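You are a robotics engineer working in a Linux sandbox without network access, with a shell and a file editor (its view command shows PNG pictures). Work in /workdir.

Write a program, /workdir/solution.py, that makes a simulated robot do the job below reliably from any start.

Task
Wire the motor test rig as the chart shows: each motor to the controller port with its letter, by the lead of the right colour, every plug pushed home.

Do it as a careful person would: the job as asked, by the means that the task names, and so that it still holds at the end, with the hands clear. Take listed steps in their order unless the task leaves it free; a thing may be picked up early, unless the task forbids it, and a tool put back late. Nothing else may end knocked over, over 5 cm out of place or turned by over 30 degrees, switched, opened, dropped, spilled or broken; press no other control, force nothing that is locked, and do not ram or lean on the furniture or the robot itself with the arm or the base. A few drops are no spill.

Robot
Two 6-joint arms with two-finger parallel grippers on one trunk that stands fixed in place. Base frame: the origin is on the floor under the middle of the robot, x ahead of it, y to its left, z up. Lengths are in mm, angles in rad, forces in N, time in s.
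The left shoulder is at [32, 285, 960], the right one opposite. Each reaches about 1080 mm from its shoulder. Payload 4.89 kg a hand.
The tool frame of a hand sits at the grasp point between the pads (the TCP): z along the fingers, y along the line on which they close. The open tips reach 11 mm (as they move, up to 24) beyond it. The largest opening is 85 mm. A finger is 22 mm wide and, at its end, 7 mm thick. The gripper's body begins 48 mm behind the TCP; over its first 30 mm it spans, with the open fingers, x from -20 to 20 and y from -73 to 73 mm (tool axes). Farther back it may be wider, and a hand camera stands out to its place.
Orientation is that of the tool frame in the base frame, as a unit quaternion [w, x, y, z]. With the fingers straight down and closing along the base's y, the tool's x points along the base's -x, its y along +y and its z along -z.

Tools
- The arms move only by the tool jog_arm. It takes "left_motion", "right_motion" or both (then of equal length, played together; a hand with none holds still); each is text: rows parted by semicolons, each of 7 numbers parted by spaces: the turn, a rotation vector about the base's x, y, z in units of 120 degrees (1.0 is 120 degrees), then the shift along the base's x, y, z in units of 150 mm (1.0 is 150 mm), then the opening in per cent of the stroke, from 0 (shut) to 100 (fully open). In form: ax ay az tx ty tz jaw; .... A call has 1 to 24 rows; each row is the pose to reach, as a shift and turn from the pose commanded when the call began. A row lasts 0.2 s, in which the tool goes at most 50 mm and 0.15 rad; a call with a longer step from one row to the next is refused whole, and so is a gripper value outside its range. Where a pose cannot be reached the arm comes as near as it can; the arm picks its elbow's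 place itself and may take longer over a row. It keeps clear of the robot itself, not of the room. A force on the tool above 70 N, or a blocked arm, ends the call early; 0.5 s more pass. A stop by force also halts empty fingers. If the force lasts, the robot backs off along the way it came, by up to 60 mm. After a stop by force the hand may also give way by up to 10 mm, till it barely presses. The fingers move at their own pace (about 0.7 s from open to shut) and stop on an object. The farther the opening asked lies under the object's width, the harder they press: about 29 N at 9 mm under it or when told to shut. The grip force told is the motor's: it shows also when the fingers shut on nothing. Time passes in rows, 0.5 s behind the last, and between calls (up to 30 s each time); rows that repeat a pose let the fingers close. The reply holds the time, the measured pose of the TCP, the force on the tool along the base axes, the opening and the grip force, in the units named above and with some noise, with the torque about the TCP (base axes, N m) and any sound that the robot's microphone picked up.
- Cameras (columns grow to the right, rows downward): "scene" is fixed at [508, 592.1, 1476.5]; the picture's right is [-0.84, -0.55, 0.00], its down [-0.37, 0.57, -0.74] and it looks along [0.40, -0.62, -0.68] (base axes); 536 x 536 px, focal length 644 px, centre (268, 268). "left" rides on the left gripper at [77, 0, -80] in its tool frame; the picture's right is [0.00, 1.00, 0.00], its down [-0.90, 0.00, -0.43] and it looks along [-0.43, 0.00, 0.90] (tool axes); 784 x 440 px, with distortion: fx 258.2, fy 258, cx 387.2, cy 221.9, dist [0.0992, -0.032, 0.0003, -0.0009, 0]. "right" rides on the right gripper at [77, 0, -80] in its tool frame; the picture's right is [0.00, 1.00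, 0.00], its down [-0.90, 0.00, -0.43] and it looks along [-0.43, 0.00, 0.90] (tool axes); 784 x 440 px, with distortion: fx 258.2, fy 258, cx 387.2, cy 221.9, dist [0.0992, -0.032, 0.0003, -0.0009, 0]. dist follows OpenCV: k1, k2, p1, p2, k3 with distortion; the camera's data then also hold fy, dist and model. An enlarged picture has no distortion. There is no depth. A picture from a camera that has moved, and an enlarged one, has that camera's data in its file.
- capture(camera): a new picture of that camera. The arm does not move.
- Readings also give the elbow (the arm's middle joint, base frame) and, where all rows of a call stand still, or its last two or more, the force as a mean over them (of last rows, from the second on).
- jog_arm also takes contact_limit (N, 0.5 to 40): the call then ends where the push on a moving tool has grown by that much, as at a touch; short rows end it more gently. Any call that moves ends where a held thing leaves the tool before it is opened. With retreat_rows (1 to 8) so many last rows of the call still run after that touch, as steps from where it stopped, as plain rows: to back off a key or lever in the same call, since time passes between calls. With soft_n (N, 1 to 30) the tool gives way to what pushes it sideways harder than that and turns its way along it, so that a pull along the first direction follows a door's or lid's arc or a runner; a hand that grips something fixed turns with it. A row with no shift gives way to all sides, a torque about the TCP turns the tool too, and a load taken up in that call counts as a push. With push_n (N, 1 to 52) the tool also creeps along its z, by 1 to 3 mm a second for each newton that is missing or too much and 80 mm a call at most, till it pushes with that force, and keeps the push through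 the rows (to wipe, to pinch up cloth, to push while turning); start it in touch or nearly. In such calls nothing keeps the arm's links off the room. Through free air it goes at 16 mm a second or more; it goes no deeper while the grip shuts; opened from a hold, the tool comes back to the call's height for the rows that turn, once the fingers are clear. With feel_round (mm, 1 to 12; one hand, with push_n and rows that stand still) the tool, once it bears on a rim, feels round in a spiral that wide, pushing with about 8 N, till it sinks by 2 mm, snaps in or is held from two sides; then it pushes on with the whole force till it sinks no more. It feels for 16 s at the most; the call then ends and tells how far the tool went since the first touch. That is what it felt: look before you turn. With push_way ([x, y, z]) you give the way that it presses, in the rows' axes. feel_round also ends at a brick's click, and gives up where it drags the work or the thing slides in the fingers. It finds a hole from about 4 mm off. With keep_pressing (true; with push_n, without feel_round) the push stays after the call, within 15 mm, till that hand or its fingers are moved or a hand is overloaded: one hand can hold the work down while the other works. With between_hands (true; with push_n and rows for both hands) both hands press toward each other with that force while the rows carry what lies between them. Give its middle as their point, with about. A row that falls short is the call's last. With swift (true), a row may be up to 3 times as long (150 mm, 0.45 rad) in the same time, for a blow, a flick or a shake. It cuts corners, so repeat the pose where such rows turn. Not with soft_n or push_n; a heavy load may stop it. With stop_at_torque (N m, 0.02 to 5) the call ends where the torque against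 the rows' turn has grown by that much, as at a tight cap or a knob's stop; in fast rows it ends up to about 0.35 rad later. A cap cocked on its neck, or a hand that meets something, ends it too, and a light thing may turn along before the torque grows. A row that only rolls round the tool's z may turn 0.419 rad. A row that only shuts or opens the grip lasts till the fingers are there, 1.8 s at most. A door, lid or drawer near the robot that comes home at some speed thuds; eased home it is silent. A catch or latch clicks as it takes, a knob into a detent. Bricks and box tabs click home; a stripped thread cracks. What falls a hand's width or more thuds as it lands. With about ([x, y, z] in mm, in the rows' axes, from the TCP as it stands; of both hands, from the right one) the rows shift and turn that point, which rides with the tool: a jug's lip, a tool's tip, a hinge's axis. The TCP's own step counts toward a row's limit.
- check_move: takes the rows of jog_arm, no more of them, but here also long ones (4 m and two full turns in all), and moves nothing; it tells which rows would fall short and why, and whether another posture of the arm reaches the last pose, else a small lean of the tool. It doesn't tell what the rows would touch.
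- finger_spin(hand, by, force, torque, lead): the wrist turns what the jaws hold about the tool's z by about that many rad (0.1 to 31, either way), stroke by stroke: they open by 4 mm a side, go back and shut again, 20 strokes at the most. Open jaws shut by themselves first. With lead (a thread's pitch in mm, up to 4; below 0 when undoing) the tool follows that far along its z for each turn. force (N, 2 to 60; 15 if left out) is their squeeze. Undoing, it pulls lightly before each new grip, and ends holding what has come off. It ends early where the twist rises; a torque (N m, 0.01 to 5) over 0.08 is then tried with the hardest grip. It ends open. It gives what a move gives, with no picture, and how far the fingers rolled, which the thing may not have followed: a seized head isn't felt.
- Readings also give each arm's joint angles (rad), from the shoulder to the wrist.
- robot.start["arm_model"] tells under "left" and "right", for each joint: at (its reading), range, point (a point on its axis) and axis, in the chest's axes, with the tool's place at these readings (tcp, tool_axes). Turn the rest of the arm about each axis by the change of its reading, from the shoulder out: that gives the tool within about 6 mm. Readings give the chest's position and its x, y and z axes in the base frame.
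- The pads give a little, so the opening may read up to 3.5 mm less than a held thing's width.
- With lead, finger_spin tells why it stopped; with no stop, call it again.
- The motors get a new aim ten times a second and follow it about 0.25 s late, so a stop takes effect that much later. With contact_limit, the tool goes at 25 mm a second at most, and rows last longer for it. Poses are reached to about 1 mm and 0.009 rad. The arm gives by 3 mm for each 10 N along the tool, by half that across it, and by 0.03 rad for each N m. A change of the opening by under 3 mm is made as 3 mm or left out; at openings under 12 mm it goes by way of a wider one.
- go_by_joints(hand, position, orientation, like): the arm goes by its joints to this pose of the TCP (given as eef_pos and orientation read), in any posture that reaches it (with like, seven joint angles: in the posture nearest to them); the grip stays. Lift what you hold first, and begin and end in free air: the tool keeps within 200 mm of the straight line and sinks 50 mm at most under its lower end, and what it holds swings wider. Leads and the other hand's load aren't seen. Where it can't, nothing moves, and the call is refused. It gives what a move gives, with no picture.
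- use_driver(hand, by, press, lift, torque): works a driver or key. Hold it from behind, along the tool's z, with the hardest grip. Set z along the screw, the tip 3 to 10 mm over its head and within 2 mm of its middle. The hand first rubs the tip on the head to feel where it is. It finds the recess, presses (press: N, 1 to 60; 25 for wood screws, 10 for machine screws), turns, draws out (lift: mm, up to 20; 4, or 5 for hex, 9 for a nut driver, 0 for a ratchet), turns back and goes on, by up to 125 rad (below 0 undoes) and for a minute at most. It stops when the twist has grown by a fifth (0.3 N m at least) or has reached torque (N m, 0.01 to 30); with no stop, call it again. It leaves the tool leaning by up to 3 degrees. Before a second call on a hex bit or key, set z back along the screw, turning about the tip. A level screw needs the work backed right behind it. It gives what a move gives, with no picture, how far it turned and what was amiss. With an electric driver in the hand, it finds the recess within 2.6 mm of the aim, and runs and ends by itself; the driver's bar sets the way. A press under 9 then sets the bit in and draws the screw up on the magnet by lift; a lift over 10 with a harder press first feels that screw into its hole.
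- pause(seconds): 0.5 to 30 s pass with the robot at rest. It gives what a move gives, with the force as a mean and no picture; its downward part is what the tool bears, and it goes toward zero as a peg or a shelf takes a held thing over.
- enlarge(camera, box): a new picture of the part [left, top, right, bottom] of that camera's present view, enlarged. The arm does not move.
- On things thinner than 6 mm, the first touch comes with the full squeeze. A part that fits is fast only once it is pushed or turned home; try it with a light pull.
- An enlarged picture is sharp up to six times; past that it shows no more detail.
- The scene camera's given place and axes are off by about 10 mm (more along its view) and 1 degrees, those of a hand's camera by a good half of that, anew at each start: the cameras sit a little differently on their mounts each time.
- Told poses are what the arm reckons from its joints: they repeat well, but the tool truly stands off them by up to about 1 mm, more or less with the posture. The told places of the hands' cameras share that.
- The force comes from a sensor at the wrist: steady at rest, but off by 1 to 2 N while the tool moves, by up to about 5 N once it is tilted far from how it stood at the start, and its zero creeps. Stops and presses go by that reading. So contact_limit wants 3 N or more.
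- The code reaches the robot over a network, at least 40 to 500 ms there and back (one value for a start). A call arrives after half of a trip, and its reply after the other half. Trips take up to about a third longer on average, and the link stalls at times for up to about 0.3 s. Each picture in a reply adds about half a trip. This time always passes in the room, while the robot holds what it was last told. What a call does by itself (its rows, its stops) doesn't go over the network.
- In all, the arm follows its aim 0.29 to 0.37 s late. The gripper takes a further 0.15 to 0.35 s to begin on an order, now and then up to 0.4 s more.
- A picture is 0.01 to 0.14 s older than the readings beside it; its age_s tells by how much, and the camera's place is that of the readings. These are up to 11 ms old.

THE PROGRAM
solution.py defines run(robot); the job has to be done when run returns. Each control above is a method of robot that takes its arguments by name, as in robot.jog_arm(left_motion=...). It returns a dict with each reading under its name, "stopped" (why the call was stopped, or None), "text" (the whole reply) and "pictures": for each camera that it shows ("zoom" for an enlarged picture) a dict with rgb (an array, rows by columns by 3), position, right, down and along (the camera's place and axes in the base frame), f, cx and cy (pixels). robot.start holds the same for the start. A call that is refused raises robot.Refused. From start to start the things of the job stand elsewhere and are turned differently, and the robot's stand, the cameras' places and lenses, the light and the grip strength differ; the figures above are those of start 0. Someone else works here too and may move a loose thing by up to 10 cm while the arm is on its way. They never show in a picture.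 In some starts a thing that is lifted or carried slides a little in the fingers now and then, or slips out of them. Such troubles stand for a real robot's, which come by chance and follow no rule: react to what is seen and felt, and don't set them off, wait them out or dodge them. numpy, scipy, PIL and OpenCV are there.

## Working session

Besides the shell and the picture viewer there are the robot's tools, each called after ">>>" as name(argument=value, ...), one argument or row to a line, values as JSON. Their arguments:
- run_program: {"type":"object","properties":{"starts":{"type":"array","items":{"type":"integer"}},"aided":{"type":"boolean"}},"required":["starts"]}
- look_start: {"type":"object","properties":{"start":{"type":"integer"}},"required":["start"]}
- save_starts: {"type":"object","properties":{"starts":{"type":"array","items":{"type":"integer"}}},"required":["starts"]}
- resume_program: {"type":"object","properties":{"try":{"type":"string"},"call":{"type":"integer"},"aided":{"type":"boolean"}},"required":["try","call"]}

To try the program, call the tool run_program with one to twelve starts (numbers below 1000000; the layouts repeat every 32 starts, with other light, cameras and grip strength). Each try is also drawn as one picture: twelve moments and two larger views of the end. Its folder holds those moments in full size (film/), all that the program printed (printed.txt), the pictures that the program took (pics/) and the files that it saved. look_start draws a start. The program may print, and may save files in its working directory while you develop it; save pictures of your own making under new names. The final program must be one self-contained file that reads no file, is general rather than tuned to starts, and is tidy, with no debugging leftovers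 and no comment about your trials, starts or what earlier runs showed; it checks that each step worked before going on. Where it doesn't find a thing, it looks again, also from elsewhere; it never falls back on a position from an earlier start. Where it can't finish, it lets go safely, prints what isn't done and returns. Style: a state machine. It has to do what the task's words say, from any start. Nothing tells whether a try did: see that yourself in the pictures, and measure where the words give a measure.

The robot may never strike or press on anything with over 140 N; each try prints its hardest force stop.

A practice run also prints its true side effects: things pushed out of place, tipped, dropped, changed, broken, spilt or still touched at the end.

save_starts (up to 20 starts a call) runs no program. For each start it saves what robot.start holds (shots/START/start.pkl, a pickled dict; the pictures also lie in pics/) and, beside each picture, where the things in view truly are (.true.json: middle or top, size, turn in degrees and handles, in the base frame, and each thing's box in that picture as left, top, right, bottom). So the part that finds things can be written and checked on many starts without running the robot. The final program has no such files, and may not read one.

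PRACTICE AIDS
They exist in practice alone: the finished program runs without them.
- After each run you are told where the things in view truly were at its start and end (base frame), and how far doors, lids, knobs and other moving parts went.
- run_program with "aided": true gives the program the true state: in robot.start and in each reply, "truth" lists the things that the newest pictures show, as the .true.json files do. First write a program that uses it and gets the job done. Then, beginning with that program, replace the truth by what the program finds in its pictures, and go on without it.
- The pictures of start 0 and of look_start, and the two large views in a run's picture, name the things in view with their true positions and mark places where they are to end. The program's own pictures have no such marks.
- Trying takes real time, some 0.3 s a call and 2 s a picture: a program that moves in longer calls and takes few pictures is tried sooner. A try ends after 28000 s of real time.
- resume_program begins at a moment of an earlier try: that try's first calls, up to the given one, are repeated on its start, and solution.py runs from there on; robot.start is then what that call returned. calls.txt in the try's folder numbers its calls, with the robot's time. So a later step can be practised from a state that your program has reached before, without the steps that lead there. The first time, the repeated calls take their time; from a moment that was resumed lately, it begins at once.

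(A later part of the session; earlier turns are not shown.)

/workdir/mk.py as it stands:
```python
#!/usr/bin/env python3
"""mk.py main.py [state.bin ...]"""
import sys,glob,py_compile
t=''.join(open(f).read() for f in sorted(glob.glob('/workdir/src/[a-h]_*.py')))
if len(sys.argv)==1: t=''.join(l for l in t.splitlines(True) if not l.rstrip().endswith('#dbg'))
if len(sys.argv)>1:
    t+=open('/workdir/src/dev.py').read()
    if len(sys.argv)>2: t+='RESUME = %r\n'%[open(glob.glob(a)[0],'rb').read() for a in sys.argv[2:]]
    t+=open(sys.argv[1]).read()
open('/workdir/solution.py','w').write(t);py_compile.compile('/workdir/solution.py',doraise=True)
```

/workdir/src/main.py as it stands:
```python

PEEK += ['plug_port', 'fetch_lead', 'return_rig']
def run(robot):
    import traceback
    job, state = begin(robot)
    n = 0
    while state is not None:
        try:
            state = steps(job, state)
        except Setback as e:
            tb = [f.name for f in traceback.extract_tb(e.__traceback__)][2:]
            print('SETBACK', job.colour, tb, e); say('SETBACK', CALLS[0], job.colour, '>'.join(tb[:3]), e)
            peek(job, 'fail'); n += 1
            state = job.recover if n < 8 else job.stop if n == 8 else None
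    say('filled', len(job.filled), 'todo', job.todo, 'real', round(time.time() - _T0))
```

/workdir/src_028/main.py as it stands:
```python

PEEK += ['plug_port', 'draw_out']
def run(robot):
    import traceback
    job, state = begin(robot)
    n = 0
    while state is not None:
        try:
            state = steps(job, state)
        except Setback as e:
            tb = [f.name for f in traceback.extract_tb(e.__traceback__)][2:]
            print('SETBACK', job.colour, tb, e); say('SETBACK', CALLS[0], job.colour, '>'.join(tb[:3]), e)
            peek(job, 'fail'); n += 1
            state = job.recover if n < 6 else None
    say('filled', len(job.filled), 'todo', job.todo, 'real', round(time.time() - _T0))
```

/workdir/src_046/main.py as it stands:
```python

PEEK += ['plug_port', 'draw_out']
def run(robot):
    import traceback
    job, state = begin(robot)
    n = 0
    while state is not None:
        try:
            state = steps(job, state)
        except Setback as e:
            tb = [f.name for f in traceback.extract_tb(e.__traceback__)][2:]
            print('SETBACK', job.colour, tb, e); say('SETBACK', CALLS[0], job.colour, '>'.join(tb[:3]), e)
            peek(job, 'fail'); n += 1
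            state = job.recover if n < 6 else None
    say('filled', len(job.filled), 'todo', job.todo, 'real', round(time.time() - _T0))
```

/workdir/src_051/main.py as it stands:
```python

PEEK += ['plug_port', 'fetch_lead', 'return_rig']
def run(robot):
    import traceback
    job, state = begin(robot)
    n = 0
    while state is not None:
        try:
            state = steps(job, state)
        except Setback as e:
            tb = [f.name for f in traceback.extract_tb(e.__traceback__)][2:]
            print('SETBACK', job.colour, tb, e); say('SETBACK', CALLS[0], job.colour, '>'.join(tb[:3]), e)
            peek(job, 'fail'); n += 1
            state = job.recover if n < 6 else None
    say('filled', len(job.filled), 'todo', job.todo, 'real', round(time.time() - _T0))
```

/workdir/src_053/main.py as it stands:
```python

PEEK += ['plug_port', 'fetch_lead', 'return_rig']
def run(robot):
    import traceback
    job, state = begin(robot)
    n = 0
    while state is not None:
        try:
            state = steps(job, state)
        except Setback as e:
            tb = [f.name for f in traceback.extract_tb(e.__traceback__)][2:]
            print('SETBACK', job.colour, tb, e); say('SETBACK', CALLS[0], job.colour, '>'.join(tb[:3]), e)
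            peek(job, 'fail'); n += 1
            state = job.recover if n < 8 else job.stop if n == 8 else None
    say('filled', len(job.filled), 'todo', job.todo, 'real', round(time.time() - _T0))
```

```bash
cd /workdir && sed -n 1,450p src/h_job.py
```

```text
# ---------------------------------------------------------------- the job

CORD_OPENING = 15.0
DRAW = 14.0
MOST_SETBACKS = 7  # in the survey, or with one lead, before it is given up


def first_of(options, allowed):
    """The cheapest of some (cost, choice) pairs that is allowed."""
    for _, choice in sorted(options, key=lambda option: option[0]):
        if allowed(choice):
            return choice
    raise Setback("the arms have no pose for this step")


def outward(hand, point):
    """The azimuth in which an arm reaches out to a point."""
    return azimuth(point - MIRROR[hand] @ SHOULDER)


def crosswise(lean):
    """The right tool's axes for holding a cord up so that its long end leaves toward the left."""
    return turn(heading(-70 * DEG) * lean) @ leaning(-105 * DEG, 5 * DEG)


def curling(point, toward, tilt):
    """A plug whose cord leaves it tilted from the vertical toward an azimuth, and curls on that way."""
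    return Pose(point, axes(-math.cos(tilt) * Z - math.sin(tilt) * heading(toward), heading(toward)))


def cord_above(point, height):
    """Balls round a cord that hangs down to a point."""
    return np.array([[*(point + Z * h), 25 + 0.2 * h] for h in np.arange(0, max(height, 120), 30)])


class Job:
    """The state machine. Each state is a method that returns the next one, or raises a Setback."""

    def __init__(self, robot):
        self.hands = Hands(robot)
        self.room = Room(self.hands)
        self.stood = None     # the rig's frame at the start
        self.pinned = None    # colour of the lead for which the rig stands shifted
        self.letters = None   # of the ports and of the motors
        self.wiring = {}      # colour: (index of its port, index of its motor) in SOCKETS
        self.todo = []        # colours, the next one first
        self.filled = {}      # socket: colour of the plug that snapped home in it
        self.seen_at = {}     # colour: where that lead last lay
        self.colour = self.bench = self.lead = None   # the lead in hand, its bench map and its trace there
        self.crossing = []    # colours of the leads that lay across it
        self.missed = []      # spots where the fingers did not get a cord
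        self.held = {}        # hand: the pose of the plug in its fingers, in the tool's frame
        self.tries = collections.Counter()

    @property
    def rig(self):
        return self.room.rig

    @property
    def yaw(self):
        return azimuth(self.rig.R[:, 0])

    def again(self, what):
        """Count one more try of something with the present lead. Returns how many that makes."""
        self.tries[self.colour, what] += 1
        return self.tries[self.colour, what]

    # ------------------------------------------------------------ survey

    def find_rig(self):
        hands = self.hands
        hands.opening["left"] = STROKE
        for x, y, z, lean in ((620, 250, 1030, 20), (540, 250, 1080, 16), (660, 330, 1080, 24), (640, 130, 1080, 20),
                              (560, 470, 1080, 20)):
            hands.move("left", Pose([x, y, z], leaning(0, lean * DEG)), rest=2)
            rig = spot_rig(hands.look("left", np.array([x + 170, y, BENCH_HEIGHT + 50]), 640))
            if rig is not None:
                self.room.rig = rig
                return self.measure_rig
        raise Setback("could not find the rig")

    def measure_rig(self):
        hands, room = self.hands, self.room
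        middle = self.rig.to_world([30, 0, 56])
        farther = 15 * (self.again("measure") - 1)
        views = [("left", room.look_from("left", middle, self.yaw + toward * DEG, lean * DEG, distance + farther, 330, 0))
                 for toward, lean, distance in ((0, 20, 240), (55, 5, 220), (-55, 5, 220), (-90, 20, 230), (0, 35, 300))]
        room.travel("left", room.home("left").shifted(100 * Y))
        views += [("right", room.look_from("right", middle, toward * DEG, lean * DEG, distance + farther, 340, 5 * DEG))
                  for toward, lean, distance in ((55, 22, 330), (20, 25, 380))]
        room.travel("right", room.home("right"))
        room.rig, hands.mount = calibrate(views, self.rig)
        for hand in HANDS:
            hands.white[hand] = hands.white[hand] / WHITE * socket_white([v for h, v in views if h == hand], self.rig)
        if self.wiring:
            return self.clear_rig
        self.stood = self.rig
        self.letters = read_rig([view for _, view in views], self.rig)
        return self.study_chart

    def study_chart(self):
        for toward, lean, distance, aside in ((0, 62, 470, -70), (-10, 50, 560, -70), (10, 62, 560, 60),
                                              (-20, 62, 560, -200)):
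            view = self.room.look_from("left", self.rig.p + [260, aside, 180], toward * DEG, lean * DEG, distance, 760)
            try:
                colours, self.room.chart = read_chart(view)
            except Setback:
                continue
            ports, motors = self.letters
            self.wiring = {c: (ports.index(letter), 5 + motors.index(letter)) for letter, c in colours.items()}
            # The left hand comes at the motors from the left, so they are wired from right to left.
            self.todo = sorted(self.wiring, key=lambda c: -self.wiring[c][1])
            return self.clear_rig
        raise Setback("could not read the chart")

    # ------------------------------------------------------------ leads on the bench

    def bench_map(self, hand, centre, distance):
        centre = np.r_[centre[:2], self.rig.p[2]]
        view = self.room.look_from(hand, centre, 0.6 * outward(hand, centre), 4 * DEG, distance, 1.8 * distance, 14 * DEG)
        return BenchMap(view, centre, self.rig, self.room.chart)

    def find_lead(self, hand):
        """Make a bench map that shows the present lead well, and trace the lead in it."""
        colour = self.colour
        self.hands.opening[hand] = STROKE
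        places = [(self.seen_at[colour], 330)] if colour in self.seen_at else []
        places += [(self.rig.p + [x, y, 0], 440) for x, y in ((60, -290), (60, -480), (150, -400), (-30, -330),
                                                             (60, -700), (-40, -60), (150, -100))]
        for centre, distance in places:
            for _ in range(3):
                self.bench = self.bench_map(hand, centre, distance)
                leads = {c: self.bench.lead(c) for c in self.todo}
                self.seen_at.update({c: lead.spots.mean(0) for c, lead in leads.items() if lead})
                self.lead = leads[colour]
                if self.lead is None:
                    break
                if self.lead.score > 200 or norm((self.seen_at[colour] - centre)[:2]) < 35:
                    self.crossing = [c for c, lead in leads.items() if lead and c != colour
                                     and cKDTree(lead.spots).query(self.lead.spots)[0].min() < 7]
                    print("lead", round(self.lead.score), self.lead.pinned, self.crossing)  #dbg
                    return
                centre, distance = self.seen_at[colour], 330
        raise Setback(f"could not find the {colour} lead")

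    def cord_grip(self, spot, course, lean):
        """The tool pose with the fingers' lowest corners on the bench beside a cord."""
        R = leaning(course, lean)
        return Pose(np.r_[spot[:2], self.rig.p[2]] - R @ [11 * np.sign(lean), 0, TIP]
                    - 3 * np.sign(lean) * heading(course), R)

    def plan_pick(self, hand, shortest=40, longest=70):
        """A clear spot on the cord, best that far from a plug; its distance from there; the tool pose that takes it."""
        bench, options = self.bench, []
        for spot, course, straight, length in list(zip(*self.lead[:4]))[::3]:
            if spot[0] > bench.edge + 18 and length > 13:
                cost = (900 * bench.crowding(spot, course) + 120 * (1 - straight) + 12 * abs(wrap(course - 0.3))
                        + max(0, length - longest) + max(0, length - longest - 40) + 2 * max(0, shortest - length)
                        + 70 * bench.crossed(self.colour, spot, course, length)
                        + 100 * sum(norm(spot - other) < 45 for other in self.missed)
                        + max(0, self.rig.to_local(spot)[1] + 215))
                options += [(cost + 2.2 * abs(lean), (spot, length, course, lean * DEG))
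                            for lean in (0, 10, 20, 30, 38, -10, -20, -30)]

        def allowed(choice):
            pose = self.cord_grip(choice[0], *choice[2:])
            return (min(ease(hand, pose), ease(hand, pose.shifted(45 * Z))) > 0.05
                    and self.room.clearance(hand, pose.shifted(4 * Z), CORD_OPENING) > 2.5)

        spot, length, *slant = first_of(options, allowed)
        return spot, length, self.cord_grip(spot, *slant)

    def grip_cord(self, hand, spot, pose):
        """Make sure that the cord is still there, set the fingers on the bench on both sides of it, and shut them."""
        hands = self.hands
        hands.opening[hand] = CORD_OPENING
        self.missed.append(spot)
        self.room.travel(hand, pose.shifted(45 * Z), rest=2)
        view, across = hands.look(hand, spot, 160), pose.R[:, 1]
        strip = lead_map(view.sample(sheet(spot, across, cross(Z, across), 80, 80, 1.0)), self.colour, 1.0)
        profile = strip[35:46, 32:49].mean(0)
        if profile.max() < 0.35:
            raise Setback(f"the {self.colour} lead is no longer where it was")
        weights = profile ** 2 * (np.abs(np.arange(17) - profile.argmax()) < 4)
        pose = pose.shifted(across * (weights @ np.arange(-8, 9) / weights.sum()))
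        hands.move(hand, pose.shifted(11 * Z), speed=90.0)
        if not hands.feel(hand, pose.shifted(-8 * Z)):
            raise Setback("the fingers did not meet the bench")
        print("touch", hands.aim[hand].p[2] - pose.p[2], "lean", math.acos(-pose.R[2, 2]) / DEG, self.rig.to_local(spot))  #dbg
        hands.move(hand, hands.aim[hand].shifted(0.7 * Z))
        if not 1.2 < hands.jaws(hand, 0.0) < 5.0:
            hands.jaws(hand, CORD_OPENING)
            raise Setback(f"the fingers missed the {self.colour} cord")
        self.missed.clear()

    def lay_down(self, hand, length=300.0):
        """Lay what hangs from a hand, about that long, out flat on the freest strip of the bench, and let go."""
        hands, room, bench = self.hands, self.room, self.bench
        room.make_way(OTHER[hand])
        unfit, options = bench.unfit(self.colour, self.todo), []
        for x, y, swing in itertools.product(range(-40, 221, 20), range(-220, -560, -20), range(-90, 91, 15)):
            end = self.rig.p + [x, y, 0]
            toward = outward(hand, end) + np.clip(swing, -60, 60) * DEG
            course = outward(hand, end) + swing * DEG + math.pi * (hand in self.held)
            strip = sheet(end + (30 - length / 2) * heading(course), heading(course), heading(course + math.pi / 2),
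                          length + 20, 64, 8.0)
            cost = (500 * sample(unfit, bench.cells(strip)).mean() + 0.1 * abs(swing) + 10 * abs(wrap(course - 0.3))
                    + max(0, norm(end - SHOULDER) - 930))
            options += [(cost + 0.2 * lean, (end, toward, lean * DEG, course)) for lean in (10, 25, 38)]

        def way(end, toward, lean, course):
            low = self.cord_grip(end, toward, lean).shifted(6 * Z)
            return [low.shifted(share * (length - 45) * (Z - heading(course))) for share in (1, 0.7, 0.35, 0)]

        other = room.other_arm(hand) + [0, 0, 0, 40]
        high, *_, low = way(*first_of(options, lambda choice: all(
            ease(hand, pose) > 0.08 and room.clearance(hand, pose, 50, other) > 3 for pose in way(*choice))))
        print("lay", self.rig.to_local(high.p), self.rig.to_local(low.p), min(o[0] for o in options))  #dbg
        room.travel(hand, high, speed=100.0, rest=4)
        hands.move(hand, low.shifted(8 * Z), speed=80.0)
        hands.feel(hand, low)
        self.release(hand, hands.gap(hand) + 25)
        self.seen_at[self.colour] = (high.p + low.p) / 2
        room.travel(hand, room.home(hand))

    def clear_rig(self):
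        """Before any wiring is in the way: see whether the rig stands on a lead."""
        pinned = []
        for centre in ([130, -170, 0], [30, -200, 0]):
            bench = self.bench_map("left", self.rig.to_world(centre), 330)
            leads = {colour: bench.lead(colour) for colour in self.todo}
            pinned += [(lead.score, colour) for colour, lead in leads.items() if lead and lead.pinned]
        print("pinned", pinned)  #dbg
        if pinned and self.again("shift") <= 2:
            self.colour = self.pinned = max(pinned)[1]
            return self.shift_rig
        self.room.travel("left", self.room.home("left"))
        return self.choose_lead

    def shift_rig(self):
        """The left hand lifts the rig by its middle motor and sets it down farther left, off the lead."""
        hands, room = self.hands, self.room
        grip = first_of(enumerate(self.rig @ Pose(MOTOR_GRIP, leaning(side * math.pi / 2, 0)) for side in (-1, 1)),
                        lambda pose: all(ease("left", pose.shifted(v)) > 0.02 for v in (0, 45 * Z, 45 * Z + 130 * Y)))
        hands.opening["left"] = MOTOR_DEPTH + 18
        room.travel("left", grip.shifted(45 * Z))
        if hands.feel("left", grip):
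            raise Setback("the fingers met the rig too early")
        try:
            if abs(hands.jaws("left", 0.0) - MOTOR_DEPTH) > 5:
                raise Setback("the fingers did not close squarely on the motor")
            hands.feel("left", grip.shifted(10 * Z), 35.0)
            self.carry_rig()
        finally:
            hands.feel("left", hands.aim["left"].shifted((grip.p - 1.5 - hands.aim["left"].p) * Z), 25.0)
            self.release("left", MOTOR_DEPTH + 18)
        room.travel("right", room.home("right"))
        return self.find_rig

    def carry_rig(self):
        """Carry the rig left in steps, till the right hand's camera sees the lead lie free."""
        hands, watched = self.hands, self.rig.to_world([70, -170, 0])
        view = self.room.look_from("right", watched, 0.6 * outward("right", watched), 4 * DEG, 330, 600, 14 * DEG)
        free = 0
        for _ in range(11):
            lead = BenchMap(view, watched, self.rig, self.room.chart).lead(self.colour)
            print("carry", lead and (lead.pinned, round(lead.score)))  #dbg
            if hands.feel("left", hands.aim["left"].shifted(12 * Y), 8.0) or not hands.holds("left"):
                return
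            self.room.rig = self.rig.shifted(12 * Y)
            free = free + 1 if lead and not lead.pinned else 0
            if free > 3 or free and lead.score > 120:
                return
            view = hands.look("right", watched, 600)

    def choose_lead(self):
        if self.pinned and self.pinned not in self.todo:
            return self.return_rig
        if not self.todo:
            return self.inspect
        self.colour = self.todo[0]
        self.find_lead("right")
        return self.pick_cord

    def pick_cord(self):
        try:
            spot, length, pose = self.plan_pick("right")
        except Setback:
            if self.again("fetch") > 3:
                raise
            return self.fetch_lead
        self.grip_cord("right", spot, pose)
        self.hands.move("right", self.hands.aim["right"].shifted(45 * Z), speed=90.0)
        if "white" in self.crossing or self.bench.crossed(self.colour, spot, azimuth(-pose.R[:, 0]), length):
            return self.dip_end
        return self.lift_lead

    def dip_end(self):
        """Rise with the cord's short end pointing down, so that a lead which lies across it slides off."""
        room, low = self.room, self.rig.p * [1, 0, 1] + [15, -100, 130]
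        options = [(abs(dip - 55) + 0.3 * abs(toward + 105) + 0.1 * ahead,
                    Pose(low + ahead * X, leaning(toward * DEG, -dip * DEG)))
                   for dip in (55, 45, 35) for toward in (-105, -120, -135) for ahead in (0, 30)]
        dipped = first_of(options, lambda pose: min(ease("right", pose), ease("right", pose.shifted(110 * Z))) > 0.08
                          and room.clearance("right", pose) > 25)
        room.travel("right", dipped, speed=100.0, rest=3)
        peek(self, "dip", 450)  #dbg
        self.hands.move("right", dipped.shifted(110 * Z), speed=60.0, rest=3)
        peek(self, "dip", 450)  #dbg
        return self.lift_lead

    def fetch_lead(self):
        """Drag a lead that the right hand cannot lift by its end over the bench toward that hand."""
        hands, room, bench = self.hands, self.room, self.bench
        try:
            hand, (spot, _, pose) = "right", self.plan_pick("right", 120, FAR)
        except Setback:
            hand, (spot, _, pose) = "left", self.plan_pick("left", 120, FAR)
        room.make_way(OTHER[hand])
        unfit, options = bench.unfit(self.colour, self.todo), []
        for course, far in itertools.product(np.arange(0, 360, 15) * DEG, (100, 140, 180)):
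            end = spot + far * heading(course)
            strip = sheet(end - 70 * heading(course), heading(course), heading(course + math.pi / 2), 160, 56, 8.0)
            options.append((500 * sample(unfit, bench.cells(strip)).mean() + norm((end - SHOULDER)[:2]),
                            pose.shifted(end - spot)))
        end = first_of(options, lambda goal: ease(hand, goal) > 0.05 and all(
            room.clearance(hand, pose.toward(goal, share).shifted(15 * Z), 5) > 2 for share in np.linspace(0, 1, 7)))
        self.grip_cord(hand, spot, pose)
        hands.move(hand, hands.aim[hand].shifted(15 * Z), speed=60.0)
        hands.feel(hand, end.shifted(15 * Z), 6.0)
        hands.feel(hand, hands.aim[hand].shifted(-12 * Z))
        self.release(hand, CORD_OPENING + 10)
        self.seen_at[self.colour] = (pose.p + end.p) / 2
        room.travel(hand, room.home(hand))
        return self.choose_lead

    def lift_lead(self):
        """Hold the cord up crosswise, so that the hanging plug shows a broad face to the robot."""
        options = [(lean + 0.2 * abs(y + 80), Pose([self.rig.p[0] + 15, y, self.rig.p[2] + 350], crosswise(lean * DEG)))
                   for lean in (12, 20, 28) for y in (-80, -110)]
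        self.room.travel("right", first_of(options, lambda pose: ease("right", pose) > 0.15), speed=120.0)
        if not self.hands.holds("right"):
            raise Setback(f"the {self.colour} cord slipped from the fingers")
        return self.unhook

    def find_hooked(self):
        """Points on another lead that the lifted one has taken up with it, if there is any."""
        hands, level = self.hands, self.rig.p[2]
        # Much else in the room is white, so the white lead counts only where it lay across this one.
        others = [colour for colour in self.todo[1:] if colour != "white" or colour in self.crossing]
        if not others:
            return np.zeros((0, 3))
        hands.opening["left"] = 60.0
        top = hands.aim["right"].p
        middle = np.r_[top[:2] + [15, 40], level + 90]
        sides = [(-10, 30), (-70, 30)] + [(-110, 20), (-40, 5)] * ("white" in others)
        views = [self.room.look_from("left", middle, toward * DEG, lean * DEG, 370, 640, 8 * DEG, cord_above(middle, 260))
                 for toward, lean in sides]
        points = middle + np.mgrid[-130:130:4, -130:130:4, -66:100:4].reshape(3, -1).T
        return hooked_lead(views, self.colour, others, points, level + 3)

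    def unhook(self):
        """If another lead's loop hangs on the lifted plug, lower the plug and walk it out between that lead's legs."""
        hands, room, hooked = self.hands, self.room, self.find_hooked()
        if not len(hooked):
            return self.take_first
        room.travel("left", room.home("left"))
        if self.again("unhook") % 4 == 0:
            raise Setback(f"another lead hangs on the {self.colour} one")
        to_feet = -unit([*np.cov(hooked.T)[2, :2], 0])
        print("hooked", len(hooked), np.cov(hooked.T)[2, :2] / hooked[:, 2].var(), hooked[:, 2].max() - self.rig.p[2])  #dbg
        top = hands.aim["right"].p
        for far, drop in ((0, 75), (120, 75)):
            goals = [(-share, Pose(top + share * far * to_feet - drop * Z, crosswise(lean * DEG)))
                     for share in (1, 0.75, 0.5, 0) for lean in (20, 30, 40)]
            hands.move("right", first_of(goals, lambda pose: ease("right", pose) > 0.08
                                         and room.clearance("right", pose) > 30), speed=100.0, rest=3)
            peek(self, "unhook", 450)  #dbg
        return self.lift_lead

    # ------------------------------------------------------------ from hand to hand

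    def sight_plug(self, hand, expected, viewpoints, distance, reach, fingers=(), loose=False):
        """Find a plug from two viewpoints (azimuth, lean) or more; unless loose, the other hand holds it up."""
        middle = expected.to_world(PLUG_MIDDLE)
        cord = cord_above(middle, 0 if loose else self.hands.aim[OTHER[hand]].p[2] - middle[2])
        sightings, best = [], (0.0, None, None)
        for n, (toward, lean) in enumerate(np.radians(viewpoints)):
            wide = n > 2 and not loose
            view = self.room.look_from(hand, middle, toward, lean, distance + 60 * wide,
                                       460 if wide else 110 + 3.5 * reach, 8 * DEG, cord)
            sightings.append(Sighting(view, self.colour, middle, fingers))
            for other in sightings[-2::-1][:2]:
                pair = [other, sightings[-1]]
                fit, merit = find_plug(pair, expected, reach if n < 2 or loose else 100,
                                       3.0 if loose else 0.5 if n < 2 else 1.5)
                print("plug fit", merit, fit and (fit.agreement, fit.slips.ravel()))  #dbg
                best = max(best, (merit, fit, pair), key=lambda found: found[0])
                if best[0] > (1.33 if n < 2 else 1.25 if n < len(viewpoints) - 1 else 1.1):
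                    print("plug", desc(best[1].plug.shifted(-expected.p)))  #dbg
                    return best[1:]
        raise Setback(f"could not find the {self.colour} plug")

    def free_grip(self, hand, plug, grips, gap, other, least=0.0):
        """The plug's frame, as it is or flipped, and the first of the grips on it that the arm can take; or None."""
        for grip, frame in itertools.product(grips, (plug, plug @ FLIP)):
            # From a roll beyond 2 rad the wrist would have to unwind by a full turn, with the cord in hand.
            if all(ease(hand, pose) > 0.05 and joints_for(hand, pose)[5] < 2
                   and self.room.clearance(hand, pose, gap, other) > least
                   for pose in (frame @ grip, (frame @ grip).backed(50))):
                return frame, grip
        return None

    def grasp_plug(self, hand, fit, sightings, grip, width, gap):
        """Come up to a plug with the fingers that far apart, look once more, and close them on it."""
        hands, plug = self.hands, fit.plug
        hands.opening[hand] = gap
        cord = np.array([[*plug.to_world([0, 0, -d]), 8] for d in (0, 15, 35, 55)])
        self.room.travel(hand, (plug @ grip).backed(50), cord, rest=2)
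        close = Sighting(hands.look(hand, plug.to_world(PLUG_MIDDLE), 60), self.colour, plug.p, sightings[0].fingers)
        plug, _, agreement = polish(sightings + [close], fit, (2.0, 1.2, 0.7, 0.5))
        print("close fit", agreement, plug.p - fit.plug.p, turn_between(fit.plug.R, plug.R) / DEG)  #dbg
        if agreement[-1] < 0.3:
            raise Setback(f"the {self.colour} plug is not where it was seen")
        tru(self, "near", plug)  #dbg
        hands.settle(hand, plug @ grip)
        tru(self, "round", plug)  #dbg
        if not width - 3.5 < hands.jaws(hand, 0.0) < width + 1.2:
            print("gap", hands.gap(hand))  #dbg
            self.release(hand, gap)
            raise Setback(f"the fingers did not close squarely on the {self.colour} plug")
        print("gap", hands.gap(hand))  #dbg
        held = squared(hands.measured(hand).inverse() @ plug, Y)
        self.held[hand] = held.shifted(-held.to_world(PLUG_MIDDLE)[1] * Y)
        tru(self, "shut", hands.measured(hand) @ self.held[hand])  #dbg

    def release(self, hand, gap):
        """Open a hand and draw it back."""
        hands = self.hands
        hands.jaws(hand, gap)
        self.held.pop(hand, None)
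        hands.move(hand, first_of([(-far, hands.aim[hand].backed(far)) for far in (70, 50, 30)],
                                  lambda pose: ease(hand, pose) > 0), speed=100.0)

    def take_hanging(self, hand, expected, viewpoints, distance, reach, grips):
        """Take a hanging plug by its narrow faces; the other hand swings it round if it faces the wrong way."""
        hands, room, holder, gap = self.hands, self.room, OTHER[hand], PLUG_WIDE + 20
        hands.opening[hand] = 60.0
```

```bash
cd /workdir && sed -n 451,900p src/h_job.py
```

```text
        for _ in range(3):
            tru(self, "before draw")  #dbg
            # A plug at rest may hang askew; drawn up a little, it falls into line under its cord.
            for _ in range(2):
                hands.move(holder, hands.aim[holder].shifted(DRAW * Z / 2), speed=20.0, rest=2)
                tru(self, "drawn")  #dbg
            fit, sightings = self.sight_plug(hand, expected.shifted(DRAW * Z), viewpoints, distance, reach)
            found = self.free_grip(hand, fit.plug, grips, gap, room.other_arm(hand))
            if found:
                return self.grasp_plug(hand, fit._replace(plug=found[0]), sightings, found[1], PLUG_WIDE, gap)

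            def swung(pose, spin, shift):
                return pose.turned(Z * spin * DEG, fit.plug.p).shifted(shift)

            def allowed(swing):
                top = swung(hands.aim[holder], *swing)
                return ease(holder, top) > 0.08 and room.clearance(holder, top) > 30 and all(
                    self.free_grip(hand, swung(fit.plug, swing[0] + stray, swing[1]), grips, gap,
                                   arm_balls(holder, top, hands.gap(holder)), 5.0) for stray in (0, -12, 12))

            shifts = [np.array(v) for v in itertools.product((0, -50), (0, -50), (0, 50))]
            swing = first_of([(abs(spin) + 0.3 * norm(v), (spin, v)) for spin in range(-105, 106, 15) for v in shifts],
                             allowed)
            print("swing", swing)  #dbg
            room.travel(hand, room.home(hand))
            room.travel(holder, swung(hands.aim[holder], *swing), speed=120.0)
            expected = swung(fit.plug, *swing)
        raise Setback(f"the {self.colour} plug does not hang so that it can be taken")

    def take_first(self):
        """The left hand takes the plug that hangs from the right one."""
        top = self.hands.aim["right"]
        ahead = azimuth(-top.R[:, 0])
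        self.take_hanging("left", curling(top.p - 40 * heading(ahead) - 195 * Z, ahead, -12 * DEG),
                          [(-70, 32), (-10, 30), (-45, 25), (-100, 30), (15, 25)], 270, 36,
                          [plug_grip(slant * DEG, Y) for slant in (42, 37)])
        return self.let_hang

    def let_hang(self):
        """The right hand lets go, and the left one holds the lead out with the other plug hanging."""
        hands, room, rig = self.hands, self.room, self.rig
        aside = min(rig.p[1] - 280, 10)
        options = [(abs(tilt - 50) + 0.3 * abs(x - 50) + 0.1 * abs(y - aside),
                    curling([rig.p[0] + x, y, rig.p[2] + 430], 150 * DEG, tilt * DEG) @ self.held["left"].inverse())
                   for tilt in (50, 58, 66) for x in (50, 35, 20) for y in (aside, aside + 30)]
        hang = first_of(options, lambda pose: ease("left", pose) > 0.2)
        if hands.holds("right"):
            options = [(abs(lean - 30) + far, Pose(hang.p + [-45, -far, -130], crosswise(lean * DEG)))
                       for lean in (30, 40, 50) for far in (120, 140, 160, 180)]
            room.together(hang, first_of(options, lambda pose: room.pair_clearance(hang, pose) > 10), speed=120.0)
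            hands.jaws("right", 45.0)
            self.held.pop("right", None)
            hands.move("right", hands.aim["right"].shifted([-30, -70, 30]))
        else:
            room.travel("left", hang, speed=120.0)
        return self.pinch_second

    def pinch_second(self):
        """The right hand takes the hanging plug by its nose, and leaves the body free for the left one."""
        top = self.hands.aim["left"] @ self.held["left"]
        toward = azimuth(top.R[:, 0])
        self.take_hanging("right", curling(top.p + 65 * heading(toward) - 235 * Z, toward + math.pi, -8 * DEG),
                          [(50, 24), (-15, 24), (90, 26), (20, 30), (70, 35)], 300, 45,
                          [nose_grip(slant * DEG) for slant in (12, 17, 22)])
        return self.plug_motor

    # ------------------------------------------------------------ into the sockets

    def seat(self, socket, height=0.0):
        """The left tool's pose with its plug so high over a socket: by ports from the front, by motors from the left."""
        poses = [self.rig @ Pose(SOCKETS[socket] + height * Z, axes(-Z, side * X)) @ self.held["left"].inverse()
                 for side in (-1, 1)]
        return max(poses, key=lambda pose: pose.R[:, 2] @ self.rig.R @ (X if socket < 5 else -Y))

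    def offer_pose(self, left_poses):
        """Where the right hand holds the second plug nose down, ahead of the rig, while the left one is at these poses."""
        held, room, motor = self.held["right"], self.room, self.wiring[self.colour][1]
        options = []
        for toward, lean, roll in itertools.product(range(40, 121, 10), (68, 76, 84, 92), (0, math.pi)):
            R = leaning(toward * DEG, lean * DEG) @ turn(Z * roll) @ held.R
            tilt, spin = math.acos(np.clip(-R[2, 2], -1, 1)) / DEG, wrap(azimuth(R[:, 0]) / DEG + 10, 180)
            options += [(abs(ahead + 70) + abs(aside + 110) + abs(spin) + 2 * max(0, tilt - 12) + lean,
                         Pose(self.rig.to_world([ahead, SOCKETS[motor, 1] + aside, 105]), R) @ held.inverse())
                        for ahead in (-70, -90, -110) for aside in (-110, -140, -80) if tilt < 45 and abs(spin) < 45]

        def allowed(pose):
            plug = pose @ held
            take = plug @ plug_grip(48 * DEG, -X * np.sign(plug.R[0, 0]))
            return (all(room.pair_clearance(left, pose.shifted(rise * Z)) > 8 for left, rise in left_poses)
                    and all(ease("left", p) > 0.08 and room.clearance("left", p, 30) > 10 for p in (take, take.backed(50))))

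        return first_of(options, allowed)

    def check_rig(self, socket):
        """Bring the rig's frame up to date from where the left hand is, and from beside that if need be."""
        hands, steady = self.hands, False
        for shift, width in ((None, 300), ([-25, 25, 15], 450), ([0, -40, 0], 450)):
            if shift is not None:
                hands.move("left", hands.aim["left"].shifted(shift), rest=2)
            view = hands.look("left", self.rig.to_world(SOCKETS[socket]), width)
            rig, seen = track_rig(view, self.rig, self.filled)
            print("rig", rig.p - self.rig.p, (azimuth(rig.R[:, 0]) - self.yaw) / DEG, np.array(seen))  #dbg
            moved, self.room.rig = norm(rig.p - self.rig.p), rig
            if socket in seen and moved < 8:
                return
            steady = moved < 8 and (steady or len(seen) >= 3)
        if not steady:
            raise Setback("the rig's sockets are not to be seen")

    def check_grip(self):
        """See how far the plug has slid in the left fingers."""
        hands = self.hands
        tool = hands.measured("left")
        plug = tool @ self.held["left"]
        view = hands.look("left", plug.to_world(PLUG_MIDDLE + 5 * Z), 60, past_fingers=False)
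        far = slide(Sighting(view, self.colour, plug.p, finger_boxes(tool, hands.gap("left"))), plug, tool.R[:, 1])
        print("slide", far)  #dbg
        self.held["left"] = self.held["left"].backed(-far)

    def height(self, socket):
        """How far the left hand is above where it would hold its plug home in a socket."""
        return (self.hands.measured("left").p - self.seat(socket).p)[2]

    def press(self, socket, *forces, **options):
        """Push the left hand's plug down with one force after another. Returns whether it snapped home."""
        hands = self.hands
        for force in forces:
            hands.play({"left": [hands.aim["left"]] * 3}, push_n=force, push_way=[0, 0, -1], **options)
            print("pushed", force, options, self.rig.to_local((hands.measured("left") @ self.held["left"]).p) - SOCKETS[socket], hands.force("left"), said(self)[:2])  #dbg
            if hands.heard("snap"):
                self.filled[socket] = self.colour
            if socket in self.filled or self.height(socket) < -2:
                break
        return socket in self.filled

    def feel_for_slot(self, socket):
        """Feel round on a socket's rim, and set the plug upright again."""
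        hands, held = self.hands, self.held["left"]
        if self.press(socket, 3) or self.press(socket, 10, feel_round=5):
            return
        upright, tip = self.seat(socket), (hands.measured("left") @ held).to_world(BLADE * Z)
        hands.move("left", upright.shifted(tip - (upright @ held).to_world(BLADE * Z) + 0.5 * Z), rest=2)
        if hands.heard("snap"):
            self.filled[socket] = self.colour

    def press_shoulders(self, socket):
        """Push a plug that stands in its slot with the finger ends on top of it, on both sides of the cord."""
        hands = self.hands
        hands.jaws("left", hands.gap("left") + 8)
        hands.move("left", self.seat(socket, PLUG_BODY + 4), speed=40.0)
        hands.jaws("left", 6.0)
        self.press(socket, 15, 28, 40, 50)

    def push_home(self, socket):
        """Push the left hand's plug into a socket; only a plug that has entered the slot is pushed hard."""
        self.check_grip()
        self.hands.settle("left", self.seat(socket, BLADE + 3))
        for attempt in range(4):
            if attempt:
                self.feel_for_slot(socket)
            if socket in self.filled or self.press(socket, 12, 22):
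                break
            if self.height(socket) < BLADE - 2:
                if not (self.press(socket, 30, 38) or self.press(socket, 1)):
                    self.press_shoulders(socket)
                break
        if not self.press(socket, 1):
            raise Setback(f"the {self.colour} plug did not snap home")

    def back_out(self, shift):
        """Draw the left hand out from between the cords; where one catches it, give way sideways."""
        hands, way = self.hands, unit(shift)
        end, free = hands.aim["left"].p + shift, hands.force("left")
        for _ in range(6):
            here = hands.aim["left"]
            if not hands.feel("left", here.shifted(way * ((end - here.p) @ way))):
                return
            push = hands.force("left") - free
            print("caught", self.rig.to_local(hands.aim["left"].p), push)  #dbg
            peek(self, "caught", 380)  #dbg
            hands.feel("left", hands.aim["left"].shifted(20 * unit(push - way * (push @ way)) - 10 * way))
        raise Setback("the fingers are caught on something")

    def let_go(self, width, way, far):
        """The left hand leaves a plug in its socket."""
        hands = self.hands
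        hands.jaws("left", width + 11)
        hands.take_bearings("left")
        del self.held["left"]
        self.back_out(45 * way)
        self.back_out(first_of(enumerate(far * way - back * X for back in (0, 30, 60, 100)),
                               lambda shift: ease("left", hands.aim["left"].shifted(shift)) > 0.02))

    def plug_motor(self):
        hands, room = self.hands, self.room
        motor = self.wiring[self.colour][1]
        high = first_of(enumerate(self.seat(motor, 130).shifted(-back * X) for back in (0, 20, 40, 60)),
                        lambda pose: ease("left", pose) > 0.1)
        room.together(high, self.offer_pose([(high, 50), (self.seat(motor, 25), 0)]).shifted(50 * Z), speed=120.0, rest=2)
        self.check_rig(motor)
        room.together(self.seat(motor, 25), self.offer_pose([(self.seat(motor, 25), 0)]), speed=80.0, rest=1)
        self.push_home(motor)
        self.let_go(PLUG_WIDE, unit(Z - hands.aim["left"].R[:, 2]), 120)
        hands.opening["left"] = 45.0
        hands.move("left", hands.aim["left"].shifted(-200 * X))
        return self.take_second

    def take_second(self):
        """The left hand takes the plug that the right one offers by its broad faces."""
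        hands, room, gap = self.hands, self.room, PLUG_THIN + 11
        hands.check_hold("right")
        hands.opening["left"] = 45.0
        fit, sightings = self.sight_plug("left", hands.measured("right") @ self.held["right"],
                                         [(-70, 36), (-10, 36), (-45, 25), (-90, 30), (10, 20)], 250,
                                         12 if hands.gap("right") > PLUG_THIN else 27,
                                         finger_boxes(hands.measured("right"), hands.gap("right")))
        grip = plug_grip(48 * DEG, -X * np.sign(fit.plug.R[0, 0]), 4.5)
        if not self.free_grip("left", fit.plug, [grip], gap, room.other_arm("left"), -8.0):
            raise Setback(f"the left hand cannot get at the {self.colour} plug")
        self.grasp_plug("left", fit, sightings, grip, PLUG_THIN, gap)
        self.release("right", 28.0)
        room.travel("right", room.home("right"))
        return self.plug_port

    def plug_port(self):
        hands, port = self.hands, self.wiring[self.colour][0]
        high = self.seat(port, 60)
        hands.move("left", high.turned(self.rig.R[:, 1] * 20 * DEG, high.p).shifted(self.rig.R @ [-60, -18, 0]),
                   speed=100.0, rest=2)
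        self.check_rig(port)
        hands.move("left", self.seat(port, 18).shifted(-25 * self.rig.R[:, 0]), speed=80.0)
        hands.move("left", self.seat(port, 15), speed=60.0, rest=1)
        self.push_home(port)
        self.todo.remove(self.colour)
        self.let_go(PLUG_THIN, unit(0.45 * Z - hands.aim["left"].R[:, 2]), 110)
        self.room.travel("left", self.room.home("left"))
        return self.choose_lead

    def return_rig(self):
        """Push the shifted rig back with both finger ends against its board."""
        hands, room, self.pinned = self.hands, self.room, None
        far, way = -self.rig.to_local(self.stood.p)[1], -self.rig.R[:, 1]
        if far > 15:
            R = leaning(azimuth(way), 8 * DEG)
            low = Pose(self.rig.to_world([50, 146 + 25, 6]) - R @ [-11, 0, 11], R)
            hands.opening["left"] = STROKE
            room.travel("left", low.shifted(230 * Z - 30 * way))
            hands.move("left", low.shifted(40 * Z), speed=100.0)
            if not hands.feel("left", low):
                hands.feel("left", low.shifted((25 + far) * way), 32.0)
                room.rig = self.rig.shifted(max(0, (hands.measured("left").p - low.p) @ way - 25) * way)
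            hands.move("left", hands.aim["left"].shifted(25 * Z - 50 * way), speed=80.0)
            hands.move("left", hands.aim["left"].shifted(200 * Z))
            self.look_over([(0, 12)])
        return self.choose_lead

    def look_over(self, viewpoints):
        """Bring the rig's frame up to date from above. Returns the sockets that show an empty slot and no plug."""
        room, plugged, empty = self.room, set(), set()
        for toward, lean in np.radians(viewpoints):
            view = room.look_from("left", self.rig.to_world([30, 0, 70]), self.yaw + toward, lean, 430, 420)
            room.rig, seen = track_rig(view, self.rig, self.filled)
            plugged.update(socket for socket in seen if socket in self.filled)
            empty.update(match_slots(view, find_slots(view), self.rig, 2.5)[0])
            print("look over", np.array(seen), empty, self.stood.to_local(self.rig.p))  #dbg
        room.travel("left", room.home("left"))
        return empty - plugged

    def inspect(self):
        """See that every plug is still in its socket; both hands end clear of the rig."""
        for socket in self.look_over([(0, 12), (-50, 8), (30, 20)]):
            self.filled.pop(socket, None)
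        return None

    # ------------------------------------------------------------ setbacks

    def recover(self):
        """Go on from what the hands hold now."""
        hands = self.hands
        hands.wait(0.5)
        # A plug that has slipped may have left its cord in the fingers.
        self.held = {hand: plug if hands.holds_fast(hand) else None
                     for hand, plug in self.held.items() if hands.holds(hand)}
        hands.gripped = {hand: width for hand, width in hands.gripped.items() if hands.holds_fast(hand)}
        if self.again("recover") >= MOST_SETBACKS:
            return self.give_up if self.todo else self.stop
        if not self.wiring:
            return self.find_rig
        for hand in HANDS:
            if not hands.holds(hand):
                self.withdraw(hand)
        if self.held.get("left"):
            if hands.feel("left", hands.aim["left"].shifted(22 * Z), 10.0):
                raise Setback(f"the {self.colour} plug is stuck")
            if "right" in self.held:
                self.withdraw("right")
            if self.again("left") % 3:
                return self.plug_port if self.half_done() else self.let_hang
        elif hands.holds_fast("right") and self.again("right") % 3:
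            if self.half_done() and self.held.get("right") or not (self.half_done() or "right" in self.held):
                self.withdraw("left")
                return self.offer_loose if self.half_done() else self.lift_lead
        self.put_away()
        return self.find_loose if self.half_done() else self.choose_lead if self.filled else self.find_rig

    def half_done(self):
        """Whether the present lead is in its motor and has yet to go into its port."""
        return self.colour in self.todo and self.wiring[self.colour][1] in self.filled

    def find_loose(self):
        """Look for the second plug where it has come to lie, and take the cord behind it with the right hand."""
        hands, room = self.hands, self.room
        motor = self.rig.to_world(SOCKETS[self.wiring[self.colour][1]])
        middle = motor + self.rig.R @ [-100, -30, -20]
        hands.opening["right"] = 60.0
        views = [room.look_from("right", middle, toward * DEG, lean * DEG, 430, 700)
                 for toward, lean in ((20, 5), (75, 28), (-10, 32))]
        places = [place for place in plug_places([Sighting(view, self.colour, middle) for view in views], middle, 220, 0.25)
                  if norm(place - motor) < 310 and -40 < place[2] - self.rig.p[2]
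                  and cKDTree(self.rig.to_world(SOCKETS)).query(place)[0] > 15]
        print("places", *[self.rig.to_local(p).round() for p in places[:6]])  #dbg
        for place in places[:3]:
            with contextlib.suppress(Setback):
                fit, sightings = self.sight_plug("right", Pose(place, axes(-X, Y)).backed(-PLUG_BODY / 2),
                                                 [(20, 8), (75, 30), (-10, 32), (45, 40)], 330, 15, loose=True)
                break
        else:
            raise Setback(f"could not find the loose {self.colour} plug")
        tru(self, "loose", fit.plug)  #dbg
        self.grip_loose(fit.plug, *cord_behind(sightings, fit.plug, 42 + 8 * (self.again("loose") % 3 == 2)))
        return self.offer_loose

    def grip_loose(self, plug, spot, course):
        """The right hand takes a cord at a spot in the air or on something, square to its plug's broad faces."""
        hands, room, gap = self.hands, self.room, 22.0
        wide = turn(cross(plug.R[:, 2], course)) @ plug.R[:, 0]
        options = []
        for side, roll, lean in itertools.product((1, -1), range(0, 360, 15), (0, 15, -15, 30, -30)):
            R = axes(course, Z if abs(course[2]) < 0.95 else X) @ turn(Z * roll * DEG)
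            R = axes(R[:, 0], side * course) @ turn(Y * lean * DEG)
            cost = 60 * (1 + R[2, 2]) + 60 * (1 - abs(R[:, 1] @ wide)) + 0.6 * abs(lean) + 15 * (side < 0)
            if abs(R[:, 1] @ wide) > 0.6:
                options.append((cost, Pose(spot - R @ [0, 0, TIP], R)))
        grip = first_of(options, lambda pose: min(ease("right", pose), ease("right", pose.backed(70))) > 0.05
                        and room.clearance("right", pose.backed(4), gap) > 0)
        print("loose", self.rig.to_local(spot), course, desc(plug), desc(grip))  #dbg
        hands.opening["right"] = gap
        room.travel("right", grip.backed(70), rest=1)
        if hands.feel("right", grip.backed(-9)):
            hands.move("right", hands.aim["right"].backed(0.7))
        if not 1.2 < hands.jaws("right", 0.0) < 5.0:
            self.release("right", gap)
            raise Setback(f"the fingers missed the {self.colour} cord")
        self.held["right"] = hands.measured("right").inverse() @ plug
        hands.feel("right", hands.aim["right"].shifted(40 * Z), 6.0)

    def offer_loose(self):
        """Take the second plug to where the left hand can get at it."""
        hands, room = self.hands, self.room
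        offer = self.offer_pose([(room.home("left"), 0)])
        if norm(offer.p - hands.aim["right"].p) > 30:
            over = Pose(np.r_[hands.aim["right"].p[:2], offer.p[2]], hands.aim["right"].R)
            for pose in (over, over.shifted(offer.p - over.p)):
                if ease("right", pose) > 0 and hands.feel("right", pose, 6.0):
                    raise Setback(f"the {self.colour} lead is caught on something")
        room.travel("right", offer, speed=100.0, rest=3)
        peek(self, "offer", 450)  #dbg
        return self.take_second

    def withdraw(self, hand):
        """Open a hand and take it out of the way."""
        hands, room = self.hands, self.room
        if not hands.opening[hand]:
            self.release(hand, hands.gap(hand) + 14)
        elif room.clearance(hand, hands.aim[hand], other=room.other_arm(hand)) < 40:
            self.release(hand, hands.opening[hand])
        room.travel(hand, room.home(hand))

    def set_down(self, hand):
        """Take what a hand holds as far down as there is room."""
        hands, room = self.hands, self.room
        options = [(back - drop, hands.aim[hand].shifted(-back * X - drop * Z))
                   for back in (0, 30, 60) for drop in range(0, 460, 20)]
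        with contextlib.suppress(Setback):
            hands.feel(hand, first_of(options, lambda pose: room.clearance(hand, pose, other=room.other_arm(hand)) > 15))

    def put_away(self):
        """Put down whatever the hands hold, and take them out of the way."""
        hands = self.hands
        if all(hands.holds(hand) for hand in HANDS):
            self.withdraw("right")
        for hand in HANDS:
            with contextlib.suppress(Setback):
                if hands.holds(hand) and self.colour in self.todo and not self.half_done():
                    self.lay_down(hand)
            if hands.holds(hand):
                self.set_down(hand)
            self.withdraw(hand)

    def give_up(self):
        """Let go of the present lead and go on to the next."""
        with contextlib.suppress(Setback):
            self.put_away()
        self.todo = [colour for colour in self.todo if colour != (self.colour or self.todo[0])]
        return self.choose_lead

    def stop(self):
        if self.rig is not None:
            self.put_away()
        return None

    def report(self):
        if not self.wiring:
            print("Not done: the rig and the chart could not be read.")
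        for colour, sockets in self.wiring.items():
            for socket, name in zip(sockets, ("port", "motor")):
                if socket not in self.filled:
                    print(f"Not done: the {colour} lead is not in its {name}.")


def run(robot):
    job = Job(robot)
    state, setbacks = job.find_rig, 0
    while state is not None:
        try:
            state = state()
        except (Setback, robot.Refused, ValueError, LookupError, cv2.error) as trouble:
            print(f"{state.__name__}: {trouble}")
            setbacks += 1
            if setbacks < 5 * MOST_SETBACKS:
                state = job.recover
            else:
                state = None if state == job.stop else job.stop
    job.report()
```

```bash
cd /workdir && cp -r src src_054 && ./mk.py src/main.py && nproc && free -g
```

```text
2
               total        used        free      shared  buff/cache   available
Mem:               3           0           3           0           0           3
Swap:              0           0           0
```

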